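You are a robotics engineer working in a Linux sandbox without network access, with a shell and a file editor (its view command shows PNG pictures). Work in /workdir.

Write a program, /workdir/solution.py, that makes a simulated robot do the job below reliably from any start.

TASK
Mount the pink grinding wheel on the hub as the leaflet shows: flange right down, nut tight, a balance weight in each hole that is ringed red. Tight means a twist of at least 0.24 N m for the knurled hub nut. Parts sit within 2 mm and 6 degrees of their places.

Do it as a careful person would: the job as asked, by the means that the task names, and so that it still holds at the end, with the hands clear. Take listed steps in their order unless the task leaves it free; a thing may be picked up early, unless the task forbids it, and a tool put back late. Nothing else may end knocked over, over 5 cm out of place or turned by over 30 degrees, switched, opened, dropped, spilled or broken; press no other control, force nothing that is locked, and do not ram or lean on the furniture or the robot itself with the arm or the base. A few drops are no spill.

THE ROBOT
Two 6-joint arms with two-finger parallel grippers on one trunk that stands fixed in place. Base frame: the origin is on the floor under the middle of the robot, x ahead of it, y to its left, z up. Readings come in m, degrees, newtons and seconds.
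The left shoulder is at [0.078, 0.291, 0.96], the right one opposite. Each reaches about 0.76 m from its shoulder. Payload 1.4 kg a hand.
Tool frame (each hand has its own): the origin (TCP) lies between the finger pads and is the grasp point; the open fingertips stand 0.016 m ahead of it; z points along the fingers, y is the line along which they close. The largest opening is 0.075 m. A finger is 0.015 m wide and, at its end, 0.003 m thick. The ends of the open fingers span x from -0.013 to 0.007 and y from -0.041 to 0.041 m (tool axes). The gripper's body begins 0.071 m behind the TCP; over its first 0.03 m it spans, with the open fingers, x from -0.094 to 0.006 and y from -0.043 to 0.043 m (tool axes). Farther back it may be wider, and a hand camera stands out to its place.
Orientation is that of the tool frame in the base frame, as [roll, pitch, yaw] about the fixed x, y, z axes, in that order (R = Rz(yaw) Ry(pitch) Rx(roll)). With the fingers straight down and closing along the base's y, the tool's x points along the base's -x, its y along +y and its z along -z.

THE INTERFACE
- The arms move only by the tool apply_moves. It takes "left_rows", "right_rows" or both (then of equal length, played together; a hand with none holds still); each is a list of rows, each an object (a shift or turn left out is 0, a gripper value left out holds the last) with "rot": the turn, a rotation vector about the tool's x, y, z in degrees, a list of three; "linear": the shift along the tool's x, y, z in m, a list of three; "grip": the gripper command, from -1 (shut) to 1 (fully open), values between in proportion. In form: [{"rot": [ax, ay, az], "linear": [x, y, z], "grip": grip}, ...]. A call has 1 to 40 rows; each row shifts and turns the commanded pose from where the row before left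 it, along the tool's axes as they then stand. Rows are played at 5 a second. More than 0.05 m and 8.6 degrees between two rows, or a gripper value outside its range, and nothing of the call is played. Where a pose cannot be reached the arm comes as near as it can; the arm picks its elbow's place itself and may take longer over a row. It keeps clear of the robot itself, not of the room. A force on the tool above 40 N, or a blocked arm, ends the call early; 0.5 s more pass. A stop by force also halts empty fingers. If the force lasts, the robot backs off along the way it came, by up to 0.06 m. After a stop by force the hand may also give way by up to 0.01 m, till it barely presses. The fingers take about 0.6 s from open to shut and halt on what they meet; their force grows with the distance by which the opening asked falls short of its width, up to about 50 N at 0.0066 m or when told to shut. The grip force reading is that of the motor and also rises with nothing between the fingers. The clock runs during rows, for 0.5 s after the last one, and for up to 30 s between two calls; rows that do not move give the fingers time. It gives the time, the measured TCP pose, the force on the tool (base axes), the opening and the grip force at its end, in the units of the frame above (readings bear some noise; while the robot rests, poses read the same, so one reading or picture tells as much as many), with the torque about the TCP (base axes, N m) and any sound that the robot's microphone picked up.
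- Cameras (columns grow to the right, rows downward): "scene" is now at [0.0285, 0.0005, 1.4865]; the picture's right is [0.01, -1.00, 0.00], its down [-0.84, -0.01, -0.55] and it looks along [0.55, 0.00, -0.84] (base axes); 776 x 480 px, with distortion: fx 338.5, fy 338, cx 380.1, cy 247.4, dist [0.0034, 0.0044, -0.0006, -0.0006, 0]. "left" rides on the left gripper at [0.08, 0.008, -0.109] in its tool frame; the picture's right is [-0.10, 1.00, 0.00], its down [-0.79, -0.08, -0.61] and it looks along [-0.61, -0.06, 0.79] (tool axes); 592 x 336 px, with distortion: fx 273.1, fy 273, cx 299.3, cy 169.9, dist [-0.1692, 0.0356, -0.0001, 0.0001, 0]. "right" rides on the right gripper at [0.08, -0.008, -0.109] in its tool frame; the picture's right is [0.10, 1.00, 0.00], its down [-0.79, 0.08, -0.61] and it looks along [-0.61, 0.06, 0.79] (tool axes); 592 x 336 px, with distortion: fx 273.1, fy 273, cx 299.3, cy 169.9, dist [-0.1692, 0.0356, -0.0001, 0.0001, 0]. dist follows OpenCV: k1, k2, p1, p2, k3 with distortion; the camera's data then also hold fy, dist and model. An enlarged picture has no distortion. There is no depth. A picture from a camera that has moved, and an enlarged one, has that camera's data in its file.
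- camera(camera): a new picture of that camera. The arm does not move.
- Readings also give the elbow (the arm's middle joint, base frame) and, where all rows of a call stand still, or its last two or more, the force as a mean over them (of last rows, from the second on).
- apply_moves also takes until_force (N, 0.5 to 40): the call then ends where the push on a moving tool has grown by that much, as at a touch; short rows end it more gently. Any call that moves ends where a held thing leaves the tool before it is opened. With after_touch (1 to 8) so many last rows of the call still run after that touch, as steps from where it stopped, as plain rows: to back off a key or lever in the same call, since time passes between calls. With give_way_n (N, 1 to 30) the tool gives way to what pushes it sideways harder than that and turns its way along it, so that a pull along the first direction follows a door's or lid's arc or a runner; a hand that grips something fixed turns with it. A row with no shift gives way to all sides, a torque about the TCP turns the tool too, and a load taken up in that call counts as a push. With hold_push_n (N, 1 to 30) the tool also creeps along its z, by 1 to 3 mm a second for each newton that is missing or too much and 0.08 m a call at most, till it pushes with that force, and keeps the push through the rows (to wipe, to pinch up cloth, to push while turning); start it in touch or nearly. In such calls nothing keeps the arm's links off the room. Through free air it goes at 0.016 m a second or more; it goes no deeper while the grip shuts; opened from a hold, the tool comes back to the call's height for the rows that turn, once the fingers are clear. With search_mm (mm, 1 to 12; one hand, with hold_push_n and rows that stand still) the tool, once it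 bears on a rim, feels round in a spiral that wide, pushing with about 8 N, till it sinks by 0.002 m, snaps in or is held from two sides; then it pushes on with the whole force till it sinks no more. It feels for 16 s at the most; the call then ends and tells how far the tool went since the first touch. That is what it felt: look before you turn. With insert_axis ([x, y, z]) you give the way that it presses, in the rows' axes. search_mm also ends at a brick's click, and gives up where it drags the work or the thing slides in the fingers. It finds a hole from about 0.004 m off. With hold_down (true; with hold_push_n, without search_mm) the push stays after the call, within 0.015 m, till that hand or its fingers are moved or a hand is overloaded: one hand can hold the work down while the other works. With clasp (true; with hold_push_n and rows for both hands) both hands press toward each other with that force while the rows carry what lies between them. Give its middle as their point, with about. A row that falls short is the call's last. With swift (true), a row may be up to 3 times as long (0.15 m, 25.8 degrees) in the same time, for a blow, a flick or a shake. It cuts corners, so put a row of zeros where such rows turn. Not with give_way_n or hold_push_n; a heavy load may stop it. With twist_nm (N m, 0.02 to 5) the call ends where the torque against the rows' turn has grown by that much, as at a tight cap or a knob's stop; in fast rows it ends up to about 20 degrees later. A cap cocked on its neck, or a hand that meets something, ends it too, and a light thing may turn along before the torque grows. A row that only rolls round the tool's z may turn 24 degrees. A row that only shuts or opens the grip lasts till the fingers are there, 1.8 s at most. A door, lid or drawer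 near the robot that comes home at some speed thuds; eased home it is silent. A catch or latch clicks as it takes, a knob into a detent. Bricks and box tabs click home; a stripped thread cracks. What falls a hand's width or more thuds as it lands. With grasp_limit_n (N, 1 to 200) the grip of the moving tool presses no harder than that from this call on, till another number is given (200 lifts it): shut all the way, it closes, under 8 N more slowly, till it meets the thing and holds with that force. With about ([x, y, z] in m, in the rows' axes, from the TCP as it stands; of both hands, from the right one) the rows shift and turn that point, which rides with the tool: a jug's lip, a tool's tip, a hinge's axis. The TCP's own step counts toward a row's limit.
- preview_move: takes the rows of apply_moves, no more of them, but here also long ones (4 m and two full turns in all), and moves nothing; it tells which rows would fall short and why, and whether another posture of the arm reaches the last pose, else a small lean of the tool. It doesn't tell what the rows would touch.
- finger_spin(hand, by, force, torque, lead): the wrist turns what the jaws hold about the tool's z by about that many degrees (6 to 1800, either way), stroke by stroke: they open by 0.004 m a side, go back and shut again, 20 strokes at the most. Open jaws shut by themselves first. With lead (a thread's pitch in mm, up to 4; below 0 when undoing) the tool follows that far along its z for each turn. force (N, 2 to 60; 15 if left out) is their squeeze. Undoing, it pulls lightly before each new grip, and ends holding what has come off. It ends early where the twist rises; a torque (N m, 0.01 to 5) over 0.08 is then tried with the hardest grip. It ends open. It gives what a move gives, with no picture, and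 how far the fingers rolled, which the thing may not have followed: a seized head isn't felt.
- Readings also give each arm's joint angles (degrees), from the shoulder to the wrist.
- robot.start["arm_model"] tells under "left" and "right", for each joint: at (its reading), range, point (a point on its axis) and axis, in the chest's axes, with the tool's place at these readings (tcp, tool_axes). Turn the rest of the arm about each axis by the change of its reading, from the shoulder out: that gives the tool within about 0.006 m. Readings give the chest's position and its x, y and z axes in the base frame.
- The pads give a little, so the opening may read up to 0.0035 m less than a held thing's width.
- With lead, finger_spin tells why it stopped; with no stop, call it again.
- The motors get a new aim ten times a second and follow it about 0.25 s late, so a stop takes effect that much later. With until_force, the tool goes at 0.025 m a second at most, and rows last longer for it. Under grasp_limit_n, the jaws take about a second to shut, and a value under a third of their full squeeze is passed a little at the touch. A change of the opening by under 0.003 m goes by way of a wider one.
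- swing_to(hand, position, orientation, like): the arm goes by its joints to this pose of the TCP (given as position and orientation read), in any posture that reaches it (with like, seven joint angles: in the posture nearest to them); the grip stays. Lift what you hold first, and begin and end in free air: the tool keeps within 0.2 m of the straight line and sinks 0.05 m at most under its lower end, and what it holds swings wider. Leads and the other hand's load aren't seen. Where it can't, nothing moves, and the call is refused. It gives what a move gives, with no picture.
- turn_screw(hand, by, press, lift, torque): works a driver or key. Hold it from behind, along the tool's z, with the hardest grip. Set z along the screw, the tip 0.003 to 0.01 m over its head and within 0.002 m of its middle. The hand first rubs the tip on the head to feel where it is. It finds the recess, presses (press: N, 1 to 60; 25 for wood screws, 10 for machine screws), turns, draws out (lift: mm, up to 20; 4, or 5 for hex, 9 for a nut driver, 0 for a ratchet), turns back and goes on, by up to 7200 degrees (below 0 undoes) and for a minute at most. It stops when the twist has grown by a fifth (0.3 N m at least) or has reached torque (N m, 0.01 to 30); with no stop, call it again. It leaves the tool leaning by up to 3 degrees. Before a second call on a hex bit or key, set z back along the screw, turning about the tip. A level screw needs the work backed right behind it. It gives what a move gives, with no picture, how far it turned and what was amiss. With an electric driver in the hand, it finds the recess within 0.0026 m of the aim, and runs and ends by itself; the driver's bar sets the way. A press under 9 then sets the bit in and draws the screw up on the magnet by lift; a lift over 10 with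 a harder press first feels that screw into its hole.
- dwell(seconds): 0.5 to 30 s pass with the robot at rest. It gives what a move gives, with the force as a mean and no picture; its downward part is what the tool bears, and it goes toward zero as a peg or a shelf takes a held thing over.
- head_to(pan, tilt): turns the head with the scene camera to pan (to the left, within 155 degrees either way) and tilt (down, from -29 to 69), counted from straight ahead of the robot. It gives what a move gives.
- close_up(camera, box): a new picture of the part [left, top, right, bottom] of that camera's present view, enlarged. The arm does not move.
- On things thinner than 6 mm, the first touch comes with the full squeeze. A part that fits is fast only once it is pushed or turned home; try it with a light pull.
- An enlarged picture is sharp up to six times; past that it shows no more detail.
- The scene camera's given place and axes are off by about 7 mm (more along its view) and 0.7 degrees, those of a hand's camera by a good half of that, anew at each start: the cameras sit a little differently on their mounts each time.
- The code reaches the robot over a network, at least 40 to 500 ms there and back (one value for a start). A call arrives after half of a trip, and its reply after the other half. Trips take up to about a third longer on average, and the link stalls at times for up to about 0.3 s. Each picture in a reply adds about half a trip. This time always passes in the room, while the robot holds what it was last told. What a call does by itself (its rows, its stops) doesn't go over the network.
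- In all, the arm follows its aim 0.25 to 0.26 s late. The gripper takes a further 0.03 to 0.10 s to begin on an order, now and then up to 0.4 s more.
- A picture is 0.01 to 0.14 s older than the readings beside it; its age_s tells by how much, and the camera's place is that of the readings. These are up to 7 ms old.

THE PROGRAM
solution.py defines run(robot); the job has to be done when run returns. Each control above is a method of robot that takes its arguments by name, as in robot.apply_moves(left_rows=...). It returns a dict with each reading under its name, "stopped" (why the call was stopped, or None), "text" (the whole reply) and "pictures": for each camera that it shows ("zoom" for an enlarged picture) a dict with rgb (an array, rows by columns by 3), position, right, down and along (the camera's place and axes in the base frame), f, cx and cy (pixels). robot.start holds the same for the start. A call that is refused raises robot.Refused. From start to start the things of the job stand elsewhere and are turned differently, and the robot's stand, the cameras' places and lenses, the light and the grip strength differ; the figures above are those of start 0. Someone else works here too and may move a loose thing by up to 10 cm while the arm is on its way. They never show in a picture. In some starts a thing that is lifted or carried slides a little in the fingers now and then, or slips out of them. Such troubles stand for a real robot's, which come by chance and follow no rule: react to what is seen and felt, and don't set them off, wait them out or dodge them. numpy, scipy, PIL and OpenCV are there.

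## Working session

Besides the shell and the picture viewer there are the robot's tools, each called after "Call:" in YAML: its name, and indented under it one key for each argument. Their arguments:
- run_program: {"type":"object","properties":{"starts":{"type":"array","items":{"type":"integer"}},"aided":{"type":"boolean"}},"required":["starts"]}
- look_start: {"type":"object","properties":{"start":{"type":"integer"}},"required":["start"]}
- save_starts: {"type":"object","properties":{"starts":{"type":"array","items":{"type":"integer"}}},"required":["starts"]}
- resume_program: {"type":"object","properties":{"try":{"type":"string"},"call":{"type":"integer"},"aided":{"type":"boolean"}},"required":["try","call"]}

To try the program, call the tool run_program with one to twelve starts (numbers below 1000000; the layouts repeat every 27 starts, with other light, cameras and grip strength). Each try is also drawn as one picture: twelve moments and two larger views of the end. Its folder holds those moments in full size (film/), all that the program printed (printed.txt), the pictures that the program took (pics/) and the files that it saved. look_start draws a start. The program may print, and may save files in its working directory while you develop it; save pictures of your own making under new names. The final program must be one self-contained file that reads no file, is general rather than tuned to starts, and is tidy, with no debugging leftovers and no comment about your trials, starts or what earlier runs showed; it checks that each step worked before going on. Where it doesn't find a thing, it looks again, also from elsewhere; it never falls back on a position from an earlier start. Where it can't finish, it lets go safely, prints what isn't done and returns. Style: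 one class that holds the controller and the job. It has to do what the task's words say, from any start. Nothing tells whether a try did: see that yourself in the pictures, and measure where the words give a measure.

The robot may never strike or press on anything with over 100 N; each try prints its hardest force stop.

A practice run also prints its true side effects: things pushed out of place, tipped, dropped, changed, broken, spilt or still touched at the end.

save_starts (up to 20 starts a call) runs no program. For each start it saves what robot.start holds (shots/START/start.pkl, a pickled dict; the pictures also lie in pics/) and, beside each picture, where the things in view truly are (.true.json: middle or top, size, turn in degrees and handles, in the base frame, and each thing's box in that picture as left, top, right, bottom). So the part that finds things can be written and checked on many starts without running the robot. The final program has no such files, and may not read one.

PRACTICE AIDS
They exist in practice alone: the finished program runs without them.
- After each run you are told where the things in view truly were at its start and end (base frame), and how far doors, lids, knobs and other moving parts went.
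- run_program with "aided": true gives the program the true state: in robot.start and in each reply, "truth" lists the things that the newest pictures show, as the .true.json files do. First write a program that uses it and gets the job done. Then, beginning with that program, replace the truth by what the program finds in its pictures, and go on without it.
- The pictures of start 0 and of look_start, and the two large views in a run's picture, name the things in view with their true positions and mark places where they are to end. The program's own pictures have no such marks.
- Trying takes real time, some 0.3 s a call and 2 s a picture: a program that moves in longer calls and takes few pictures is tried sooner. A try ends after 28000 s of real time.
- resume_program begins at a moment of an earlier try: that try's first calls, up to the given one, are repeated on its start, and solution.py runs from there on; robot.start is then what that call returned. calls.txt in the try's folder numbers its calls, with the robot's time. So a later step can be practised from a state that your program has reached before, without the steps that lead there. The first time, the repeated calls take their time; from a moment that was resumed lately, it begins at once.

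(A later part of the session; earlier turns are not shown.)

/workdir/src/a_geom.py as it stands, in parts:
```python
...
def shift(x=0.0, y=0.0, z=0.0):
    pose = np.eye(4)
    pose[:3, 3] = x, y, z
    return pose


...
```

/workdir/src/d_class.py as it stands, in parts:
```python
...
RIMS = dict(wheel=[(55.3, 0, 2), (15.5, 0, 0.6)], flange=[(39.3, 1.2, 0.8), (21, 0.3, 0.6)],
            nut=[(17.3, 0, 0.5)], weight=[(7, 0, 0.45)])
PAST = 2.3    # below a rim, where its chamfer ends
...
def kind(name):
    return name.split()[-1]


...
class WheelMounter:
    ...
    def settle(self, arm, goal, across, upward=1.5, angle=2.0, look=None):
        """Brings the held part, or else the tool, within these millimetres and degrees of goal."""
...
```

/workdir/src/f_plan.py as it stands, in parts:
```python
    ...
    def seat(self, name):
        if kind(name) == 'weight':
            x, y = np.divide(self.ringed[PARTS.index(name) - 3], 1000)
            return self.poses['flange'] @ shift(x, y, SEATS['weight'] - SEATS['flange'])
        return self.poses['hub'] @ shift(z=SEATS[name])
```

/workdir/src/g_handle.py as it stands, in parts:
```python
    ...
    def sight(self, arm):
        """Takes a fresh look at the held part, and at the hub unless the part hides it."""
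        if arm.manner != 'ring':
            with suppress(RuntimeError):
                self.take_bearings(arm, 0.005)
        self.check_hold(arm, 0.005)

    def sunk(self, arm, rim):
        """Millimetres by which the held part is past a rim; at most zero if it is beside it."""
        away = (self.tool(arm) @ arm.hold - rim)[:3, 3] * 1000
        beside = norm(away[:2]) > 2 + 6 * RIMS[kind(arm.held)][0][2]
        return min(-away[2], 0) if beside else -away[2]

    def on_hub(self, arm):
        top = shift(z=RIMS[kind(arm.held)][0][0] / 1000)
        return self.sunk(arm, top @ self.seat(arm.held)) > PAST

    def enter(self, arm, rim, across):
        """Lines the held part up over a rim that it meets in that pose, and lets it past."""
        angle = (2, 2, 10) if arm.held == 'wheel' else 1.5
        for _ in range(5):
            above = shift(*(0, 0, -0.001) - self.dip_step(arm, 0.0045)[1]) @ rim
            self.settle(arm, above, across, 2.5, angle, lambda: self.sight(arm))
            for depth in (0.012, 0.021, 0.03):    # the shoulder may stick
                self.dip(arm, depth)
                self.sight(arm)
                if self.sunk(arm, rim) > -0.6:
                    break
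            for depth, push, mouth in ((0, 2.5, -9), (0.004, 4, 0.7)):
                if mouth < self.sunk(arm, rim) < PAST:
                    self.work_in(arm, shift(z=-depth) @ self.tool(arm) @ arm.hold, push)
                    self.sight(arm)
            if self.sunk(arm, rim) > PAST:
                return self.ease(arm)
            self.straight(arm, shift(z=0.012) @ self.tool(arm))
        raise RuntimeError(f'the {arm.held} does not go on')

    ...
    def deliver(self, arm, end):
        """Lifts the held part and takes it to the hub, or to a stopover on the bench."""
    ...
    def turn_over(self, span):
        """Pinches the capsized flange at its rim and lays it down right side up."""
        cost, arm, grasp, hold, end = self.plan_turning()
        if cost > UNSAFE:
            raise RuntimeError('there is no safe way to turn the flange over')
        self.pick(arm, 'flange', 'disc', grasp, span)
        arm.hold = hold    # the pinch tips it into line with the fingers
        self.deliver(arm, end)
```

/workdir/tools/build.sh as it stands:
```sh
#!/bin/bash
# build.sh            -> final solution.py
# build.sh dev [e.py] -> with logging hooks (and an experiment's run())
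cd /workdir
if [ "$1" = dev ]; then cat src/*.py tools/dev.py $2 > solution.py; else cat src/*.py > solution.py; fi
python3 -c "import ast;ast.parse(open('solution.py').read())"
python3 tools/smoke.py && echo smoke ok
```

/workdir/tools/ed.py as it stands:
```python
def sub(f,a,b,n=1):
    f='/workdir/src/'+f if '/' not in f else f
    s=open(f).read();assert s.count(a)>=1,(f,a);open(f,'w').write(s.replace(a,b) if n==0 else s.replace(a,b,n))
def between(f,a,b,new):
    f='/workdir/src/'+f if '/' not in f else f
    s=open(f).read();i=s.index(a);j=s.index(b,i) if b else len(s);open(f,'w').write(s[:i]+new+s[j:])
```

```bash
cd /workdir; cat src/e_look.py src/f_plan.py src/h_nut.py
```

```text
    # ------------------------------------------------------------ looking

    def bodies(self, names, without=None):
        return [(self.shapes[name], self.poses[name]) for name in names if name != without]

    def zoom(self, arm, middle, radius):
        """Enlarged view of a ball around middle, by an arm's camera or (None) the scene's."""
        whole = dict(arm.lens, pose=self.tool(arm) @ arm.lens['pose']) if arm else self.scene
        size = np.array(whole['rgb'].shape[1::-1])
        depth = max((middle - whole['pose'][:3, 3]) @ whole['pose'][:3, 2], 0.05)
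        half = size * np.clip(radius * whole['f'] / depth / size[1], 1 / 12, 0.48)
        centre = np.clip(project(whole, middle), half, size - half)
        box = np.r_[centre - half, centre + half].round().astype(int).tolist()
        picture = self.robot.close_up(camera=arm.name if arm else 'scene', box=box)
        view = dict(picture['pictures']['zoom'], pose=whole['pose'], arm=arm, depth=depth)
        view['fingers'] = np.zeros(view['rgb'].shape[:2], np.uint8)
        for hand in [arm] if arm else self.arms:
            for piece in hand_pieces(self.opening(hand))[:-2 if arm else None]:
                view['fingers'] |= patch(view, project(view, carry(self.tool(hand), piece)))
        return view

    def zoom_on(self, arm, body, pose, span):
        points = carry(pose, part_points(body))
        middle = (points.min(0) + points.max(0)) / 2
        return self.zoom(arm, middle, norm(points - middle, axis=1).max() + span)

    def overview(self, pan):
        """Parks the arms and pictures the part of the bench that they can reach."""
        for arm in self.arms:
            self.park(arm)
        self.note(self.robot.head_to(pan=pan, tilt=55))
        self.scene = as_view(self.robot.camera(camera='scene')['pictures']['scene'])
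        return self.zoom(None, np.array([0.5, 0.05, self.bench]), 0.3)

    @staticmethod
    def restings(name):
        """Poses in which a part may rest over a point of the bench, the usual ones first."""
        spin, slope = np.random.uniform(-6, 6, 2)    # so that each look tries other angles
        spins = turn('z', spin + np.arange(0, 360, 12))
        propped = np.vstack(spins[:, None] @ turn('y', slope + np.arange(12, 80, 12)))
        propped[:, 2, 3] = propped[:, 2, :3] @ (-0.0625, 0, 0.008)
        return dict(
            hub=[[turn('z', 180)]],
            wheel=[shift(z=0.074) @ turn('z', np.arange(0, 180, 4)) @ turn('y', 90),
                   [shift(z=0.008)], propped],
            flange=[spins[:4], [shift(z=0.022) @ turn('x', 180)],
                    shift(z=0.038) @ spins @ turn('y', 90)],
            nut=[[np.eye(4)]],
            weight=[[np.eye(4)], spins @ shift(-0.014, 0, 0.006) @ turn('y', 90)])[kind(name)]

    def examine(self, name, view, pixel):
        """The pose of a part at a spot of a wide view; None unless it shows there clearly."""
        _, height, span = CUES[kind(name)]
        body, spot = self.shapes[name], on_level(view, pixel, self.bench + height)
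        for radius, top in LEDGES[:len(self.mounted)] if kind(name) == 'weight' else ():
            raised = on_level(view, pixel, self.bench + top + height)
            if norm((raised - self.poses['hub'][:3, 3])[:2]) < radius:
                spot = raised
        close = self.zoom(view['arm'], spot, 1.9 * span)
        prior = belief((30, 30, 4) if span < 0.02 else 30, (1.5, 1.5, 30))
        stack, fits = self.bodies(['hub', *self.mounted] if self.mounted else []), []
        for restings in self.restings(name):
            guesses = [shift(*spot - (0, 0, height)) @ resting for resting in restings]
            cradled = name == 'wheel' and tilt(guesses[0]) > 80
            others = [(CRADLE, shift(*guesses[0][:3, 3]))] if cradled else stack
            pose, matched, _ = locate([close], body, guesses, span, prior, others)
            if body['mark'] and tilt(pose) > 45:    # so few edges are easily matched by chance
                matched *= 0 if mere_lines(close, pose, others) else 0.75
            elif body['mark']:
                pose = face_mark(close, body, pose)
                pose, matched, _ = refine([close], body, pose, upright(pose), prior, others)
            if kind(name) in PROOFS:
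                colour, points, strength = PROOFS[kind(name)]
                shown = sample(tint(close, colour, 3), project(close, carry(pose, points)))
                matched *= np.clip(np.median(shown) / strength, 0, 1)
            fits.append((pose, matched))
            if matched > 0.7:
                break
        pose, matched = max(fits, key=lambda fit: fit[1])
        hidden = visible(close, carry(pose, part_points(body)), stack).mean() < 0.4
        if name == 'flange' and tilt(pose) < 45:
            hidden = not boss_shows(close, pose, stack)
        return None if hidden or matched < MATCHED else pose

    def find(self, name, view):
        """Looks for a part among the blobs of its colours that nothing known explains."""
        places = on_level(view, np.indices(view['rgb'].shape[1::-1]).T, self.bench)[..., :2]
        free = np.any([norm(places - arm.base[:2], axis=2) < 0.78 for arm in self.arms], 0)
        free &= view['fingers'] == 0
        if view['arm']:
            free &= norm(places - self.poses['hub'][:2, 3], axis=2) < 0.22
        else:
            free &= ~self.leaflet(view)
        for other, pose in self.poses.items():
            if kind(name) != 'weight' or kind(other) == 'weight':    # it may lie on the others
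                free &= ~patch(view, project(view, carry(pose, part_points(self.shapes[other]))))
        for colour, radius in CUES[kind(name)][0].items():
            for pixel in spots(tint(view, colour) * free, radius * view['f'] / view['depth'], 5):
                pose = self.examine(name, view, pixel)
                if pose is not None:
                    self.poses[name] = pose
                    return True
        return False

    @staticmethod
    def leaflet(view):
        """Mask of the white card that stands behind the work."""
        grey = tint(view, (-1, 1, 0), 1.5)
        bright = cv2.morphologyEx(tint(view, (0, 1, 0)), cv2.MORPH_TOPHAT, np.ones((61, 61)))
        white = (grey > np.percentile(grey, 85) - 0.1) & (bright > 0.3)
        white[0] = True    # closes the outline where the picture cuts it
        cards = regions(white, 61)
        return patch(view, cards[0]) if cards else np.zeros(white.shape, bool)

    def survey(self):
        """Finds the hub, how far the job has got, the loose parts and what else is in the way."""
        self.poses = {name: pose for name, pose in self.poses.items()
                      if name in ('hub', *self.mounted)}
        for self.pan in (self.pan, 20, -20, 0):    # the view that finds the hub sets the frame
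            view = self.overview(self.pan)
            if 'hub' in self.poses or self.find('hub', view):
                break
        else:
            raise RuntimeError('the hub is nowhere to be seen')
        self.bench = self.poses['hub'][2, 3]
        self.take_stock()
        for name in PARTS:
            if name not in self.poses:
                self.find(name, view)
        self.note_clutter(view)

    def search(self, name):
        """Looks for a missing part farther to the sides, and behind the hub with each hand."""
        for side, arm in enumerate(self.arms):
            outward = np.array([0, np.sign(arm.base[1]), 0])
            behind = self.poses['hub'][:3, 3] + (0.05, 0, 0) + 0.05 * outward
            if self.find(name, self.zoom(None, behind + 0.3 * outward, 0.3)):
                return
            azimuths, leans = np.mgrid[-90:91:10, 10:41:15].reshape(2, -1)
            poses = shift(*behind + 0.08 * outward + (0, 0, 0.17)) @ leaning(azimuths, leans)
            costs = self.awkwardness(None, poses, 0.075)[side]
            costs += (leans + azimuths * outward[1]) / 10
            self.grip(arm, 0.075)
            self.travel(arm, self.nearest_joints(arm, poses[costs.argmin()]))
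            with suppress(RuntimeError):
                self.take_bearings(arm, 0.015)
            found = self.find(name, self.zoom(arm, behind, 0.12))
            self.park(arm)
            if found:
                return
        raise RuntimeError(f'the {name} is nowhere to be seen')

    def note_clutter(self, view):
        """Covers the leaflet, the block and the wheel's cradle with posts."""
        card = self.leaflet(view)
        foot = [(u, np.flatnonzero(card[:, u])[-1]) for u in np.flatnonzero(card.any(0))[::20]]
        self.clutter = [(x + 0.025 + height / 3, y, 0.03, self.bench + height + 0.04)
                        for x, y, _ in on_level(view, np.reshape(foot, (-1, 2)), self.bench)
                        for height in (0, 0.08, 0.16, 0.24)]
        wood = tint(view, WOOD, 2) - tint(dict(rgb=cv2.medianBlur(view['rgb'], 101)), WOOD)
        wood = (wood - np.median(wood) > 0.26) & ~card
        for body, pose in self.bodies(self.mounted):
            wood &= ~patch(view, project(view, carry(pose, part_points(body))))
        for block in regions(wood, 21)[:4]:
            rim = on_level(view, block[::9], self.bench + 0.022)
            self.clutter += [(x, y, 0.004, z) for x, y, z in rim]
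            for name in (self.poses.keys() - self.mounted) & {*PARTS[3:]}:    # may stand in it
                foot = on_level(view, project(view, self.poses[name][:3, 3]), self.bench + 0.015)
                if (ConvexHull(rim[:, :2]).equations @ (*foot[:2], 1)).max() < -0.008:
                    self.poses[name][:3, 3] = foot
        if 'wheel' in self.poses and tilt(self.poses['wheel']) > 80:
            line = carry(self.poses['wheel'], [(0, y, 0) for y in (-0.05, -0.017, 0.017, 0.05)])
            self.cradle = [(x, y, 0.028, self.bench + 0.044) for x, y, _ in line]
        self.clutter += self.cradle

    def take_stock(self):
        """Counts the next part as mounted if the scene camera shows it in its place."""
        if 'flange' in self.mounted:    # it may turn within its play
            self.poses['flange'] = self.inspect('flange')[0]
        for name in PARTS[len(self.mounted):][:1]:
            pose, down = self.inspect(name)
            if pose is not None:
                self.poses[name] = pose
            self.threaded = down and name == 'nut'
            if down and (name != 'nut' or self.tight):
                self.mounted.append(name)
        if 'flange' in self.mounted and not self.ringed:
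            self.find_rings()

    def inspect(self, name):
        """A part's pose on the hub (None if it isn't there), and whether it is down."""
        seat, body, top = self.seat(name), self.shapes[name], RIMS[kind(name)][0][0] / 1000
        others = self.bodies(['hub', *self.mounted], name)
        guesses, degrees = [shift(z=top / 2) @ seat], 0.2
        if name in ('wheel', 'flange') and name not in self.mounted:    # these can jam askew
            spins, degrees = turn('z', np.arange(0, 360, 60)), 10
            guesses += list(guesses[0] @ spins @ turn('x', 12) @ inv(spins))
        view = self.zoom_on(None, body, guesses[0], top / 3)
        spread = degrees, degrees, 3
        pose, _, _ = locate([view], body, guesses, top / 2, belief(10, spread), others)
        ray = (pose - view['pose'])[:3, 3]
        pose = shift(*ray * ((seat - pose)[:2, 3] @ ray[:2]) / (ray[:2] @ ray[:2])) @ pose
        pose, matched, _ = refine([view], body, pose, pose, belief((0.05, 2, 5), spread), others)
        _, aside, height = (pose - seat)[:3, 3] * 1000
        there = matched > 0.55 and abs(aside) < 1.5 + 150 * top
        if name in self.mounted or there and -4 < height < DEPTHS[kind(name)][2] and tilt(pose) < 3:
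            rest = shift(z=height / 1000 * (name == 'nut' and not self.tight))
            return seat @ rest @ turn('z', heading(inv(seat) @ pose)), True
        if body['mark']:
            pose = face_mark(view, body, pose, 3)
        return pose if there and height > 0 else None, False

    def find_rings(self):
        """Notes which holes of the mounted flange are ringed red."""
        pose = self.poses['flange']
        circle = carry(turn('z', np.arange(0, 360, 20)), [(5.2, 0, 10)])[:, 0]
        reds = redness(self.zoom_on(None, self.shapes['flange'], pose, 0.005), pose,
                       [circle + (x, y, 0) for x, y in FLANGE_HOLES])
        order = np.argsort(reds)
        if reds[order[-2]] < reds[order[-3]] + 0.1:
            raise RuntimeError('the red rings do not show')
        self.ringed = [FLANGE_HOLES[i] for i in order[-2:]]

    def calibrate(self, arm):
        """Learns from the fingers where the camera sits, and from the hub where the arm is."""
        self.grip(arm, 0.075)
        hub, body = self.poses['hub'], self.shapes['hub']
        azimuths, leans = np.meshgrid(np.arange(-90, 91, 5), (20, 30, 40))
        poses = shift(*hub[:3, 3] + (0, 0, 0.06)) @ leaning(azimuths, leans) @ shift(0.03, 0, -0.17)
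        for roll in (-30, 30, 0, -50, 50):
            options = self.joints_for(arm, poses).reshape(-1, 6)
            ease = np.minimum(margin(options), 15) - np.nan_to_num(abs(options[:, 5] - roll))
            self.travel(arm, options[ease.argmax()])
            if not arm.sightings and not self.find_fingers(arm):
                continue
            wrist = self.tool(arm) @ inv(HAND)
            errors = [0] if arm.sightings else [-12, -6, 0, 6, 12]
            guesses = [wrist @ turn('x', x) @ turn('y', y) @ inv(wrist) @ hub
                       for x in errors for y in errors]
            for view_span, span in ((0.04 + max(errors) / 300, 0.03), (0.005, 0.005)):
                view = self.zoom_on(arm, body, np.mean(guesses, 0), view_span)
                seen, matched, _ = locate([view], body, guesses, span, belief(30, 6))
                guesses = [face_mark(view, body, seen)]
            dot, *beside = redness(view, seen, carry(turn('z', [0, -14, 14]), [(40, 0, 12.4)]))
            if matched > 0.6 and dot > max(beside) + 0.15:    # the wheel may hide the dot
                self.reconcile(arm, seen, hub)
            if len(arm.sightings) == 2:
                break
        self.park(arm)
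        if not arm.sightings:
            raise RuntimeError(f'the {arm.name} camera does not find the hub')

    def find_fingers(self, arm):
        tool = self.tool(arm)
        view = self.zoom(arm, carry(tool, (-0.01, 0, -0.01)), 0.036)
        view.pop('fingers')
        seen, matched, _ = locate([view], finger_shape(self.opening(arm)), [tool], 0.025,
                                  belief(10, 0.1))
        if matched > MATCHED:
            arm.lens['pose'] = inv(seen) @ view['pose']
        return matched > MATCHED

    def reconcile(self, arm, seen, known):
        """Fits the arm's joint zeros and place to all its sightings of things known."""
        arm.sightings.append((self.joints(arm), inv(self.tool(arm)) @ seen, known))
        scale = 1 / np.r_[[0.002] * 3, np.radians([0.6] * 3)]

        def misfit(x):
            return np.concatenate([x[:3] / 0.4, x[3:6] / 3, x[6:] / 0.012] + [
                gap(shift(*x[6:]) @ forward(arm, joints + x[:6]) @ relative, pose) * scale
                for joints, relative, pose in arm.sightings])

        best = least_squares(misfit, np.zeros(9)).x
        arm.zero = best[:6]
        arm.offset = arm.stand = shift(*best[6:])

    # ------------------------------------------------------------ planning

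    def awkwardness(self, name, poses, opening, rise=0.05):
        """For each arm, the cost of working at tool poses: near joint limits or other things."""
        stations = np.array([poses, poses @ shift(z=-0.035), shift(z=rise) @ poses])
        costs = np.zeros((len(self.arms), *poses.shape[:-2]))
        for arm, cost in zip(self.arms, costs):
            joints = self.joints_for(arm, stations)
            spare = np.fmin(margin(joints).min(0), 500 * pedestal_gap(arm, joints[0]) - 2)
            cost += np.exp((8 - spare) / 3.5)
            near = spare > -15
            if near.any():
                room = self.room(arm, joints[:, near], opening, name, 0.15).min(0)
                stretch = np.exp((45 - joints[0, near, 2]) / 8)
                cost[near] += (np.exp((0.004 - room) / 0.002) + stretch
                               + ((joints[0, near, 4:] / (70, 120)) ** 2).sum(1))
        return costs

    def plan(self, name, manner):
        """Cheapest way to carry a part: cost, manner, arm, grasp, and the part's pose at the end.

        Only the flange has to end at a given turn. It, or a weight that has fallen over, may be
        set down on the way for a new grip.
        """
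        start = self.poses[name]
        lying = manner == 'weight' and tilt(start) > 45
        options, lean_costs = grasps(manner, lying)
        seats, cants = shift(z=0.037 * (manner == 'ring')) @ self.seat(name) @ options, [0]
        if manner == 'wheel':
            cants = [0, -5, 5]    # the play in its cradle extends the reach
            # Unless it hangs straight down it swivels; held aslant it leaves room under the hand.
            lean_costs = lean_costs + (norm((start @ options - start)[..., :2, 3], axis=2)
                                       * (tilt(start) > 45) / 0.012) ** 2
            seats = seats @ turn('x', 3 * seats[..., 2, 1])
            seats[..., 2, 3] += 0.009
        taking = np.min([self.awkwardness(name, start @ options @ turn('x', cant), OPENINGS[manner])
                         + abs(cant) for cant in cants], 0)
        giving = self.awkwardness(name, seats, RELEASES[manner]) + lean_costs
        ways = [(seats, giving, turns, 0) for turns in range(len(options))]
        if name == 'flange':    # its turn is known only while it stands upright
            ways = ways[:1] if tilt(start) < 45 else []
        onward = giving.min(1, keepdims=True) if lying else giving
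        for spot in self.free_spots(name) if lying or name == 'flange' else ():
            for resting in self.restings(name)[1][::3] if lying else [np.eye(4)]:
                stops = spot @ resting @ options
                stopping = self.awkwardness(name, stops, OPENINGS[kind(name)])
                ways += [(stops, stopping + lean_costs * (not lying), turns,
                          10 + (np.roll(stopping, -turns, 1) + onward).min())
                         for turns in range(1 if lying else len(options))]
        totals = np.array([taking + np.roll(costs, -turns, 1) + rest
                           for _, costs, turns, rest in ways])
        way, arm, i, j = np.unravel_index(totals.argmin(), totals.shape)
        tools, _, turns, _ = ways[way]
        end = np.roll(tools, -turns, 0)[i, j] @ inv(options[i, j])
        return totals.min(), manner, self.arms[arm], options[i, j], end

    def pair_weights(self):
        """Pairs the two weights with the two holes in the easier way."""
        weights = self.poses.keys() & PARTS[3:]
        pairings, costs = (self.ringed, self.ringed[::-1]), []
        for self.ringed in pairings:
            costs.append(sum(self.plan(name, 'weight')[0] for name in weights))
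        self.ringed = pairings[np.argmin(costs)]

    def space(self, name, places):
        """How far each place on the bench lies from all things but one."""
        parts = [posts_of(body, pose) for body, pose in self.bodies(self.poses, name)]
        posts = np.array(sum(parts, self.clutter))
        return (norm(places[:, None, :2] - posts[:, :2], axis=2) - posts[:, 2]).min(1)

    def plan_slide(self):
        """Best way to draw the flange nearer, fingertips in its bore: cost, arm and tool poses."""
        pose, ways = upright(self.poses['flange']), []
        azimuths, leans, rolls = np.mgrid[0:360:10, 20:56:5, -90:91:45].reshape(3, -1)
        hooks = (pose @ shift(z=0.021) @ leaning(azimuths, leans) @ turn('z', rolls)
                 @ shift(0.002, 0, -0.012))
        hooking, grips = self.awkwardness('flange', hooks, 0, 0.02), pose @ grasps('flange')[0]
        for step in 0.06 * turn('z', np.arange(0, 360, 20))[:, :3, 0]:
            spaces = self.space('flange', pose[:3, 3] + np.linspace(0, step, 4))
            costs = (hooking + self.awkwardness('flange', shift(*step) @ hooks, 0, 0.02)
                     + self.awkwardness('flange', shift(*step) @ grips, OPENINGS['flange']).min()
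                     + UNSAFE * (spaces.min() < min(spaces[0], 0.045)))
            side, i = np.unravel_index(costs.argmin(), costs.shape)
            tools = [shift(z=0.012), np.eye(4), shift(*step)] @ hooks[i]
            ways.append((costs.min(), self.arms[side], tools))
        return min(ways, key=lambda way: way[0])

    def plan_turning(self):
        """Best way to turn the flange right side up: cost, arm, grasp, hold and pose at the end."""
        turns, slopes = np.mgrid[0:360:10, 25:46:5].reshape(2, -1)
        rims = turn('z', turns) @ shift(-0.038, 0, 0.01) @ turn('y', -slopes) @ shift(z=-0.014)
        tipped = turn('z', turns) @ shift(0.038) @ turn('y', slopes) @ shift(-0.038)
        ends, ways = np.vstack([spot @ tipped for spot in self.free_spots('flange')]), []
        for pinch in leaning(0, 90) @ turn('z', [-90, 90]) @ shift(0.002, 0, -0.005):
            grips, hold = rims @ pinch, inv(shift(-0.038, 0, 0.005) @ pinch)
            taking = self.awkwardness('flange', self.poses['flange'] @ grips, OPENINGS['disc'])
            giving = self.awkwardness('flange', ends @ inv(hold), RELEASES['disc'])
            giving += 20 * (1 - ends[:, 2, 2])    # the flatter, the softer it lands
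            ways += [(take.min() + give.min(), arm, grips[take.argmin()], hold, ends[give.argmin()])
                     for arm, take, give in zip(self.arms, taking, giving)]
        return min(ways, key=lambda way: way[0])

    def free_spots(self, name):
        """Places around the hub, in easy reach, where the scene camera shows plain bench."""
        grid = np.mgrid[-1:1:21j, -1:1:21j, :1].reshape(3, -1).T
        disc = grid[norm(grid, axis=1) < 1]
        places = self.poses['hub'][:3, 3] + 0.25 * disc
        pixels = project(self.scene, places[:, None] + 0.055 * disc)
        plain = np.all([np.ptp(sample(tint(self.scene, mix), pixels), axis=1) < most
                        for mix, most in (((1, 0, 0), 0.45), (BLUE, 0.2))], 0)
        space = self.space(name, places)
        reach = np.max([norm(places - arm.base, axis=1) for arm in self.arms], 0)
        order = np.argsort(0.1 * reach - np.minimum(space, 0.075))
        places = places[order][(plain & (space > 0.05))[order]]
        for _ in range(5):
            if len(places):
                yield shift(*places[0])
                places = places[norm(places - places[0], axis=1) > 0.08]

    def seat(self, name):
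        if kind(name) == 'weight':
            x, y = np.divide(self.ringed[PARTS.index(name) - 3], 1000)
            return self.poses['flange'] @ shift(x, y, SEATS['weight'] - SEATS['flange'])
        return self.poses['hub'] @ shift(z=SEATS[name])


    # ------------------------------------------------------------ the nut

    def longest_stroke(self):
        """The arm, and its grasps in clockwise order, that turn the nut farthest in one go."""
        options, lean_costs = grasps('nut')
        free = self.awkwardness('nut', self.poses['nut'] @ options, OPENINGS['nut'], 0.02) < 4
        strokes = []
        for arm, first, lean in np.argwhere(free):
            turns = first - np.arange(len(options))
            turns = turns[:free[arm, turns, lean].argmin()]
            merit = len(turns) - 3 * lean_costs[lean]
            strokes.append((merit, self.arms[arm], options[turns, lean]))
        if not strokes:
            raise RuntimeError('neither hand has room to turn the nut')
        return max(strokes, key=lambda stroke: stroke[0])[1:]

    def twist_to(self, arm, poses, limit):
        """Turns the gripped nut through tool poses or till the torque grows by limit; gives it."""
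        commands, _ = self.lead(arm, np.vstack([self.joints(arm), self.joints_for(arm, poses)]))
        rows = self.pace(arm, commands[1:], 1) + commands[-1:] * 2
        stopped = self.play(arm, rows, twist_nm=limit)
        if stopped and 'torque' not in stopped:
            raise RuntimeError(f'the {arm.name} arm was {stopped}')
        return IDLE_TWIST + limit if stopped else self.state[arm.name + '_moment'][2]

    def stroke(self, arm, poses, enough):
        """One clockwise stroke with the nut gripped anew; gives the torque at its end.

        Given a torque that is enough, it goes step by step and ends there.
        """
        self.grip(arm, 0)
        if abs(self.opening(arm) - WIDTHS['nut']) > 0.003:
            raise RuntimeError('the fingers missed the nut')
        for part in poses[1:, None] if enough else [poses[1:]]:
            torque = self.twist_to(arm, part, 2 * TWIST if enough else TWIST / 2)
            if enough and torque > enough:
                break
        self.ease(arm)
        self.grip(arm, OPENINGS['nut'])
        return torque

    def screw(self):
        """Runs the nut down its thread and tightens it."""
        arm, grips = self.longest_stroke()
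        self.grip(arm, OPENINGS['nut'])
        self.travel(arm, self.joints_for(arm, self.poses['nut'] @ grips[0] @ shift(z=-0.035)))
        self.take_bearings(arm, 0.02)
        arm.engaged = True
        self.straight(arm, self.poses['nut'] @ grips[0])
        idle, enough = [IDLE_TWIST], None
        for _ in range(int(MOST_TURNS * 48 / len(grips))):
            self.settle(arm, self.poses['nut'] @ grips[0], 2.5, 2, 3, lambda: self.follow_nut(arm))
            poses = self.poses['nut'] @ grips
            torque = self.stroke(arm, shift(z=-0.001) @ poses, enough)
            if enough and torque > enough:
                print(f'The nut took a twist of {torque - np.median(idle):.2f} N m.')
                self.follow_nut(arm)
                self.tight = (self.poses['nut'] - self.seat('nut'))[2, 3] < 0.0015
                return self.back_out(arm)
            if torque > np.median(idle) + TWIST / 3:
                enough = np.median(idle) + TWIST
            else:
                idle, enough = idle + [torque], None
            reached = norm(poses - self.tool(arm), axis=(1, 2)).argmin()
            self.follow(arm, self.joints_for(arm, poses[reached::-1]))
        raise RuntimeError('the nut does not get tight')

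    def follow_nut(self, arm):
        """Looks how far down its thread the nut has come."""
        self.take_bearings(arm, 0.006)
        body, guess = self.shapes['nut'], self.seat('nut')
        guess[2, 3] = self.poses['nut'][2, 3]
        view = self.zoom_on(arm, body, guess, 0.006)
        pose, matched, _ = locate([view], body, [guess], 0.004, belief((0.05, 0.05, 4), 0.3))
        if matched > MATCHED:
            self.poses['nut'] = pose
```

```bash
cd /workdir; python3 tools/sm.py 082 183 | cut -c1-400; grep -n "SIGHT\|settle\|PLACE\|dip\|work_in" runs/082_start183/log.txt | awk -F'[][ ]' '$2>=140 && $2<=480' | cut -c1-110 | awk 'NR%1==0' | head -130
```

```text
== 082_start183 <wh .16 0.6 -25.5> 
  #35 wh l90 c5.0: s1 | s7 d s27 d W R <wh .82 0.1 0.4> 
  #116 fl r40 c12.9: 
  #119 !! the flange is not where it was. <fl .30 -0.5 -7.8> 
  #130 fl r40 c9.3: s1 s3 | s23 d d s60 d d d | s20 d d s32 d d W R <fl .82 0.2 0.5> 
  #396 nu l20 c3.1: s1 s5 | s23 d R <fl .77 0.2 0.5> <nu .80 0.0 9.8> 
  #457 screw: s5 39x ..0.14 0.11 0.11 0.34 0.69 <fl .79 0.2 0.5> <nu .86 0.1 0.8> 
  #619 fi r45 c8.9: s1 s5 | s20 d W R <fl .81 0.2 0.5> <fi .77 -0.0 0.8> 
  #679 se l25 c3.2: s1 s13 | s26 d W R <fl .79 0.3 0.5> <se .70 0.3 0.7>
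145:[140 t165.9]   settle 3 calls, left [ 0.  -0.1  0.1 -0.9 -0.4 -0.2]
148:[142 t171.1] PLACE ['right']
155:[148 t180.1]   SIGHT from seat [ 1.3  0.3 53.3] axis [-0.6 -0.9] yaw -0.4
159:[151 t183.0]   SIGHT from seat [ 3.4  3.  54.1] axis [-0.9 -1.4] yaw -0.2
163:[154 t185.4]   SIGHT from seat [ 1.4  1.4 41.7] axis [ 0.4 -0.7] yaw -0.1
167:[157 t187.8]   SIGHT from seat [ 2.2  2.4 43.1] axis [ 0.2 -0.9] yaw -0.2
171:[160 t189.6]   SIGHT from seat [ 5.4  4.7 51.3] axis [-0.8 -1.5] yaw -0.0
175:[163 t191.8]   SIGHT from seat [ 1.5  1.9 46.8] axis [ 0.2 -0.9] yaw -0.1
179:[166 t194.2]   SIGHT from seat [-2.5 -1.  35. ] axis [1.5 0.6] yaw -0.1
183:[169 t196.6]   SIGHT from seat [ 0.1  0.6 44.2] axis [ 0.3 -0.7] yaw -0.1
184:[169 t196.6]   settle 23 calls, left [-0.8 -0.2 -1.4 -0.7 -0.3  0.1]
185:[170 t199.4]     dip 0.012 got [ 0.25  0.91 -0.61 -0.25  0.11  0.19] lead [-0.11  2.18  0.35  0.92  0.04 -
188:[172 t199.4]   SIGHT from seat [ 1.9  1.8 40.2] axis [ 0.4 -0.8] yaw -0.1
189:[173 t202.0]     dip 0.021 got [-0.04  1.63 -0.22  0.34 -0.17 -0.08] lead [-0.07  2.36  0.55  0.4   0.25 -
192:[175 t202.0]   SIGHT from seat [-1.4  0.  25.4] axis [1.9 0.7] yaw 0.1
195:[178 t203.8]   SIGHT from seat [ 0.   1.1 24.5] axis [1.7 0.6] yaw 0.2
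199:[181 t206.2]   SIGHT from seat [ 0.5  1.2 32.8] axis [ 1.3 -0.3] yaw 0.1
203:[184 t208.6]   SIGHT from seat [ 0.6  1.5 35.8] axis [ 1.2 -0.3] yaw 0.3
207:[187 t211.0]   SIGHT from seat [ 4.   3.7 40.7] axis [-0.  -0.8] yaw 0.6
211:[190 t213.3]   SIGHT from seat [ 3.4  3.2 38.3] axis [ 0.5 -0.2] yaw 0.8
215:[193 t215.6]   SIGHT from seat [ 6.   6.1 38.4] axis [-0.2 -0.4] yaw 1.2
219:[196 t217.7]   SIGHT from seat [ 6.   6.1 38.4] axis [-0.2 -0.4] yaw 1.3
223:[199 t219.9]   SIGHT from seat [ 5.8  5.9 38.4] axis [-0.1 -0.4] yaw 1.4
227:[202 t222.1]   SIGHT from seat [ 5.8  6.  38.5] axis [-0.3 -0.6] yaw 1.4
231:[205 t224.4]   SIGHT from seat [ 5.5  5.7 38.6] axis [-0.5 -0.7] yaw 1.2
235:[208 t226.8]   SIGHT from seat [ 5.6  5.8 38.5] axis [-0.6 -0.4] yaw 1.3
239:[211 t228.9]   SIGHT from seat [ 5.4  5.7 38.6] axis [-0.9 -0.5] yaw 1.5
243:[214 t231.1]   SIGHT from seat [ 5.2  5.6 38.6] axis [-0.8 -0.4] yaw 1.5
247:[217 t233.5]   SIGHT from seat [ 5.1  5.6 38.6] axis [-0.9 -0.5] yaw 1.4
251:[220 t235.9]   SIGHT from seat [ 5.1  5.9 38.4] axis [-0.5  0.4] yaw 2.5
255:[223 t238.2]   SIGHT from seat [ 4.9  6.1 38.3] axis [-0.2 -0. ] yaw 1.1
259:[226 t240.4]   SIGHT from seat [ 4.9  6.1 38.5] axis [-0.5 -0.3] yaw 1.1
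263:[229 t242.9]   SIGHT from seat [ 4.9  6.1 38.4] axis [-0.5 -0.2] yaw 1.0
267:[232 t245.3]   SIGHT from seat [ 4.9  6.1 38.4] axis [-0.5 -0.2] yaw 1.0
271:[235 t247.5]   SIGHT from seat [ 4.9  6.1 38.4] axis [-0.4 -0.2] yaw 1.2
273:[236 t249.8]   settle 60 calls, left [ -4.7  -4.7 -13.6  -0.1   0.3  -1. ]
274:[237 t251.6]     dip 0.012 got [-0.01  0.23 -0.36  0.14 -0.   -0.01] lead [ 0.1   2.81  1.89  2.46  0.91 -
277:[239 t251.6]   SIGHT from seat [ 4.8  6.1 38.4] axis [-0.4 -0.1] yaw 1.1
278:[240 t253.9]     dip 0.021 got [ 0.1   0.01  0.22 -0.19 -0.06  0.02] lead [-0.    3.93  1.66  2.64  0.98 -
281:[242 t253.9]   SIGHT from seat [ 4.8  6.1 38.4] axis [-0.3 -0.1] yaw 1.2
282:[243 t255.9]     dip 0.03 got [ 0.07  0.06  0.01 -0.08  0.03  0.05] lead [-0.07  4.77  1.66  2.73  0.95 -0
285:[245 t255.9]   SIGHT from seat [ 4.8  6.1 38.4] axis [-0.3 -0.1] yaw 1.2
289:[248 t259.0]   SIGHT from seat [ 7.6  8.2 52.6] axis [-1.1 -0.6] yaw 1.2
293:[251 t261.5]   SIGHT from seat [ 4.6  6.  38.4] axis [-0.3  0.4] yaw 1.4
297:[254 t263.8]   SIGHT from seat [ 4.6  6.2 38.4] axis [-0.8  0.1] yaw 1.4
301:[257 t266.0]   SIGHT from seat [ 4.7  6.3 38.6] axis [-1.2 -0.2] yaw 1.2
305:[260 t268.3]   SIGHT from seat [ 4.7  6.2 38.7] axis [-1.6 -0.5] yaw 1.3
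309:[263 t270.6]   SIGHT from seat [ 4.7  6.2 38.7] axis [-1.6 -0.5] yaw 1.4
313:[266 t272.9]   SIGHT from seat [ 4.7  6.1 38.7] axis [-1.6 -0.5] yaw 1.4
317:[269 t275.3]   SIGHT from seat [ 3.9  5.2 38.6] axis [-1.4 -0.2] yaw 1.3
321:[272 t277.8]   SIGHT from seat [ 3.9  5.2 38.6] axis [-1.3 -0.2] yaw 1.2
325:[275 t280.3]   SIGHT from seat [ 3.9  5.2 38.6] axis [-1.4 -0.2] yaw 1.3
329:[278 t282.8]   SIGHT from seat [ 3.9  5.4 38.6] axis [-1.4 -0.1] yaw 1.3
333:[281 t285.3]   SIGHT from seat [ 5.4  6.9 38.7] axis [-1.5 -0.2] yaw 1.3
337:[284 t287.6]   SIGHT from seat [ 5.5  6.9 38.7] axis [-1.6 -0.3] yaw 1.3
341:[287 t290.1]   SIGHT from seat [ 2.9  5.1 38.5] axis [-1.   0.1] yaw 1.3
345:[290 t292.6]   SIGHT from seat [ 6.   7.7 38.5] axis [-1.1  0. ] yaw 1.5
349:[293 t294.9]   SIGHT from seat [ 6.   7.7 38.7] axis [-1.5 -0.2] yaw 1.6
353:[296 t297.2]   SIGHT from seat [ 5.9  7.6 38.6] axis [-1.4 -0.1] yaw 1.7
357:[299 t299.8]   SIGHT from seat [ 5.6  7.5 38.6] axis [-1.3  0. ] yaw 1.7
361:[302 t302.1]   SIGHT from seat [ 5.6  7.4 38.6] axis [-1.3  0. ] yaw 1.7
365:[305 t304.7]   SIGHT from seat [ 5.7  7.4 38.6] axis [-1.3  0.1] yaw 1.5
367:[306 t307.4] PLACE ['right']
374:[312 t312.2]   SIGHT from seat [ 0.2  1.1 61.9] axis [0.1 0.2] yaw 0.1
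378:[315 t315.2]   SIGHT from seat [-0.7  0.5 46.3] axis [1.3 0.9] yaw -0.0
382:[318 t317.7]   SIGHT from seat [-0.7  0.5 46.2] axis [1.3 1. ] yaw -0.0
386:[321 t320.1]   SIGHT from seat [-0.4  0.7 46.5] axis [1.2 0.9] yaw -0.0
390:[324 t322.0]   SIGHT from seat [-0.3  0.7 46.6] axis [1.2 0.9] yaw -0.1
394:[327 t323.9]   SIGHT from seat [-1.   0.1 45.4] axis [1.4 0.9] yaw -0.1
398:[330 t326.4]   SIGHT from seat [-0.9  0.2 42.8] axis [1.4 0.9] yaw -0.0
399:[330 t326.4]   settle 20 calls, left [ 0.1  0.2 -0.   0.9 -1.4  0. ]
400:[331 t329.8]     dip 0.012 got [ 0.02  0.21  0.14 -0.15 -0.06  0.07] lead [ 0.01  3.19 -0.78  0.79  0.14  
403:[333 t329.8]   SIGHT from seat [-0.8  0.  42.6] axis [1.4 0.9] yaw -0.0
404:[334 t332.0]     dip 0.021 got [ 0.07  1.34  0.25 -0.17 -0.01 -0.06] lead [-0.06  2.96 -1.05  0.82  0.18  
407:[336 t332.0]   SIGHT from seat [-2.8 -1.  28.5] axis [2.7 2.2] yaw 0.2
410:[339 t333.9]   SIGHT from seat [-2.6 -0.9 29.1] axis [2.6 2.1] yaw 0.1
414:[342 t336.3]   SIGHT from seat [-0.9  0.3 25.1] axis [1.8 1.7] yaw 0.2
418:[345 t338.1]   SIGHT from seat [-0.3  0.7 25.5] axis [1.7 1.6] yaw 0.2
422:[348 t339.9]   SIGHT from seat [ 0.2  0.3 25.3] axis [1.6 1.7] yaw -0.1
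426:[351 t341.8]   SIGHT from seat [ 0.3  0.3 25.4] axis [1.6 1.7] yaw -0.1
430:[354 t343.6]   SIGHT from seat [ 0.2  0.2 25.5] axis [1.6 1.7] yaw -0.1
434:[357 t345.4]   SIGHT from seat [ 0.4  0.8 25.8] axis [1.6 1.5] yaw 0.2
438:[360 t347.3]   SIGHT from seat [ 0.4  0.8 25.9] axis [1.6 1.5] yaw -0.0
442:[363 t349.2]   SIGHT from seat [-0.8 -0.3 23.7] axis [1.8 1.7] yaw 0.1
446:[366 t351.6]   SIGHT from seat [ 0.2  0.4 24. ] axis [1.6 1.5] yaw 0.1
450:[369 t354.1]   SIGHT from seat [ 0.4  0.6 25.5] axis [1.5 1.4] yaw 0.1
451:[369 t354.1]   settle 32 calls, left [-0.1 -0.1 -1.   1.4 -1.5 -0.1]
452:[370 t357.5]     dip 0.012 got [ 0.03  0.36 -0.15  0.08  0.    0.02] lead [-0.06  3.05 -0.13  0.1  -0.07 -
455:[372 t357.5]   SIGHT from seat [ 0.   0.3 24.7] axis [1.6 1.5] yaw 0.1
456:[373 t359.8]     dip 0.021 got [ 0.05  1.07  0.29 -0.61 -0.05  0.01] lead [-0.11  3.25 -0.44  0.64 -0.01 -
459:[375 t359.8]   SIGHT from seat [-0.4 -0.7 13.5] axis [2.2 1.3] yaw -0.3
462:[378 t361.8]   SIGHT from seat [-0.4 -0.7 13.5] axis [2.2 1.3] yaw -0.3
463:[379 t368.8]     work_in () got [-0.28 -1.73  7.28 -7.71 -0.93 -0.29] lead [ 0.35 -0.05  1.02 -1.18  1.07 
466:[381 t368.8]   SIGHT from seat [-0.1 -0.2  0.6] axis [ 0.8 -0.7] yaw 0.2
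485:[402 t396.9]   settle 1 calls, left [-1.3 -1.9  0.4 -0.4  0.1  0. ]
492:[408 t402.6]   settle 5 calls, left [-0.2  0.1  0.5  0.2  0.2  0. ]
495:[410 t407.2] PLACE ['left']
502:[416 t413.3]   SIGHT from seat [ 1.  -0.  41.6] axis [-0.  -0.9] yaw -149.4
506:[419 t416.5]   SIGHT from seat [ 2.9 -0.7 25.7] axis [ 0.8 -1.1] yaw -149.4
510:[422 t419.0]   SIGHT from seat [ 2.4 -0.7 24.9] axis [ 0.9 -1.2] yaw -149.4
514:[425 t421.5]   SIGHT from seat [-1.4  1.1 21.1] axis [ 1.8 -1.7] yaw -149.4
518:[428 t423.4]   SIGHT from seat [ 2.3 -1.1 21.3] axis [ 1. -1.] yaw -149.5
522:[431 t425.3]   SIGHT from seat [-0.4  0.1 20.9] axis [ 1.6 -1.3] yaw -149.5
526:[434 t427.2]   SIGHT from seat [-0.1 -0.1 21. ] axis [ 1.5 -1.2] yaw -149.5
530:[437 t429.1]   SIGHT from seat [ 1.  -0.6 21.4] axis [ 1.3 -1. ] yaw -149.5
531:[437 t429.1]   settle 23 calls, left [-0.4  0.3 -0.6 -1.1 -1.2 -0.5]
532:[438 t432.2]     dip 0.012 got [ 0.2   1.47  0.3  -0.39  0.41  0.09] lead [-0.07  1.78 -0.05  0.45 -0.34 -
535:[440 t432.2]   SIGHT from seat [-0.4 -0.2  9.3] axis [ 0.3 -0.3] yaw -149.5
538:[443 t433.9]   SIGHT from seat [-0.3 -0.2  9.2] axis [ 0.3 -0.3] yaw -149.5
562:[466 t459.9]   settle 5 calls, left [ 0.2  0.2  0.1 -0.7 -0.3  0.2]
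570:[474 t467.5]   settle 2 calls, left [-0.7  1.   1.6 -0.2 -0.1  0.6]
```

```bash
cd /workdir; cat > /tmp/p.py <<'EOF'
exec(open('tools/ed.py').read())
sub('src/g_handle.py','''    def on_hub(self, arm):
        top = shift(z=RIMS[kind(arm.held)][0][0] / 1000)
        return self.sunk(arm, top @ self.seat(arm.held)) > PAST
''','''    def on_hub(self, arm, depth=PAST):
        top = shift(z=RIMS[kind(arm.held)][0][0] / 1000)
        return self.sunk(arm, top @ self.seat(arm.held)) > depth
''')
sub('src/g_handle.py','''        angle = (2, 2, 10) if arm.held == 'wheel' else 1.5
''','''        def look():
            self.sight(arm)
            if was_on and not self.on_hub(arm, 0):
                raise RuntimeError(f'the {arm.held} has come off again')

        was_on, angle = self.on_hub(arm), (1.5, 1.5, 10 if arm.held == 'wheel' else 1.5)
''')
sub('src/g_handle.py','self.settle(arm, above, across, 2.5, angle, lambda: self.sight(arm))','self.settle(arm, above, across, 2.5, angle, look)')
sub('src/i_job.py','''        try:
            self.deliver(arm, end)
        except RuntimeError:
            if not arm.held or self.on_hub(arm):
                raise
            self.deliver(arm, end)    # a second go is safer than putting it back
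''','''        for last in (False, False, True):    # another go is safer than putting it back
            try:
                return self.deliver(arm, end)
            except RuntimeError:
                if last or not arm.held or self.on_hub(arm):
                    raise
''')
EOF
python3 /tmp/p.py; awk 'length>100' src/*; tools/build.sh dev
```

```text
smoke ok
```

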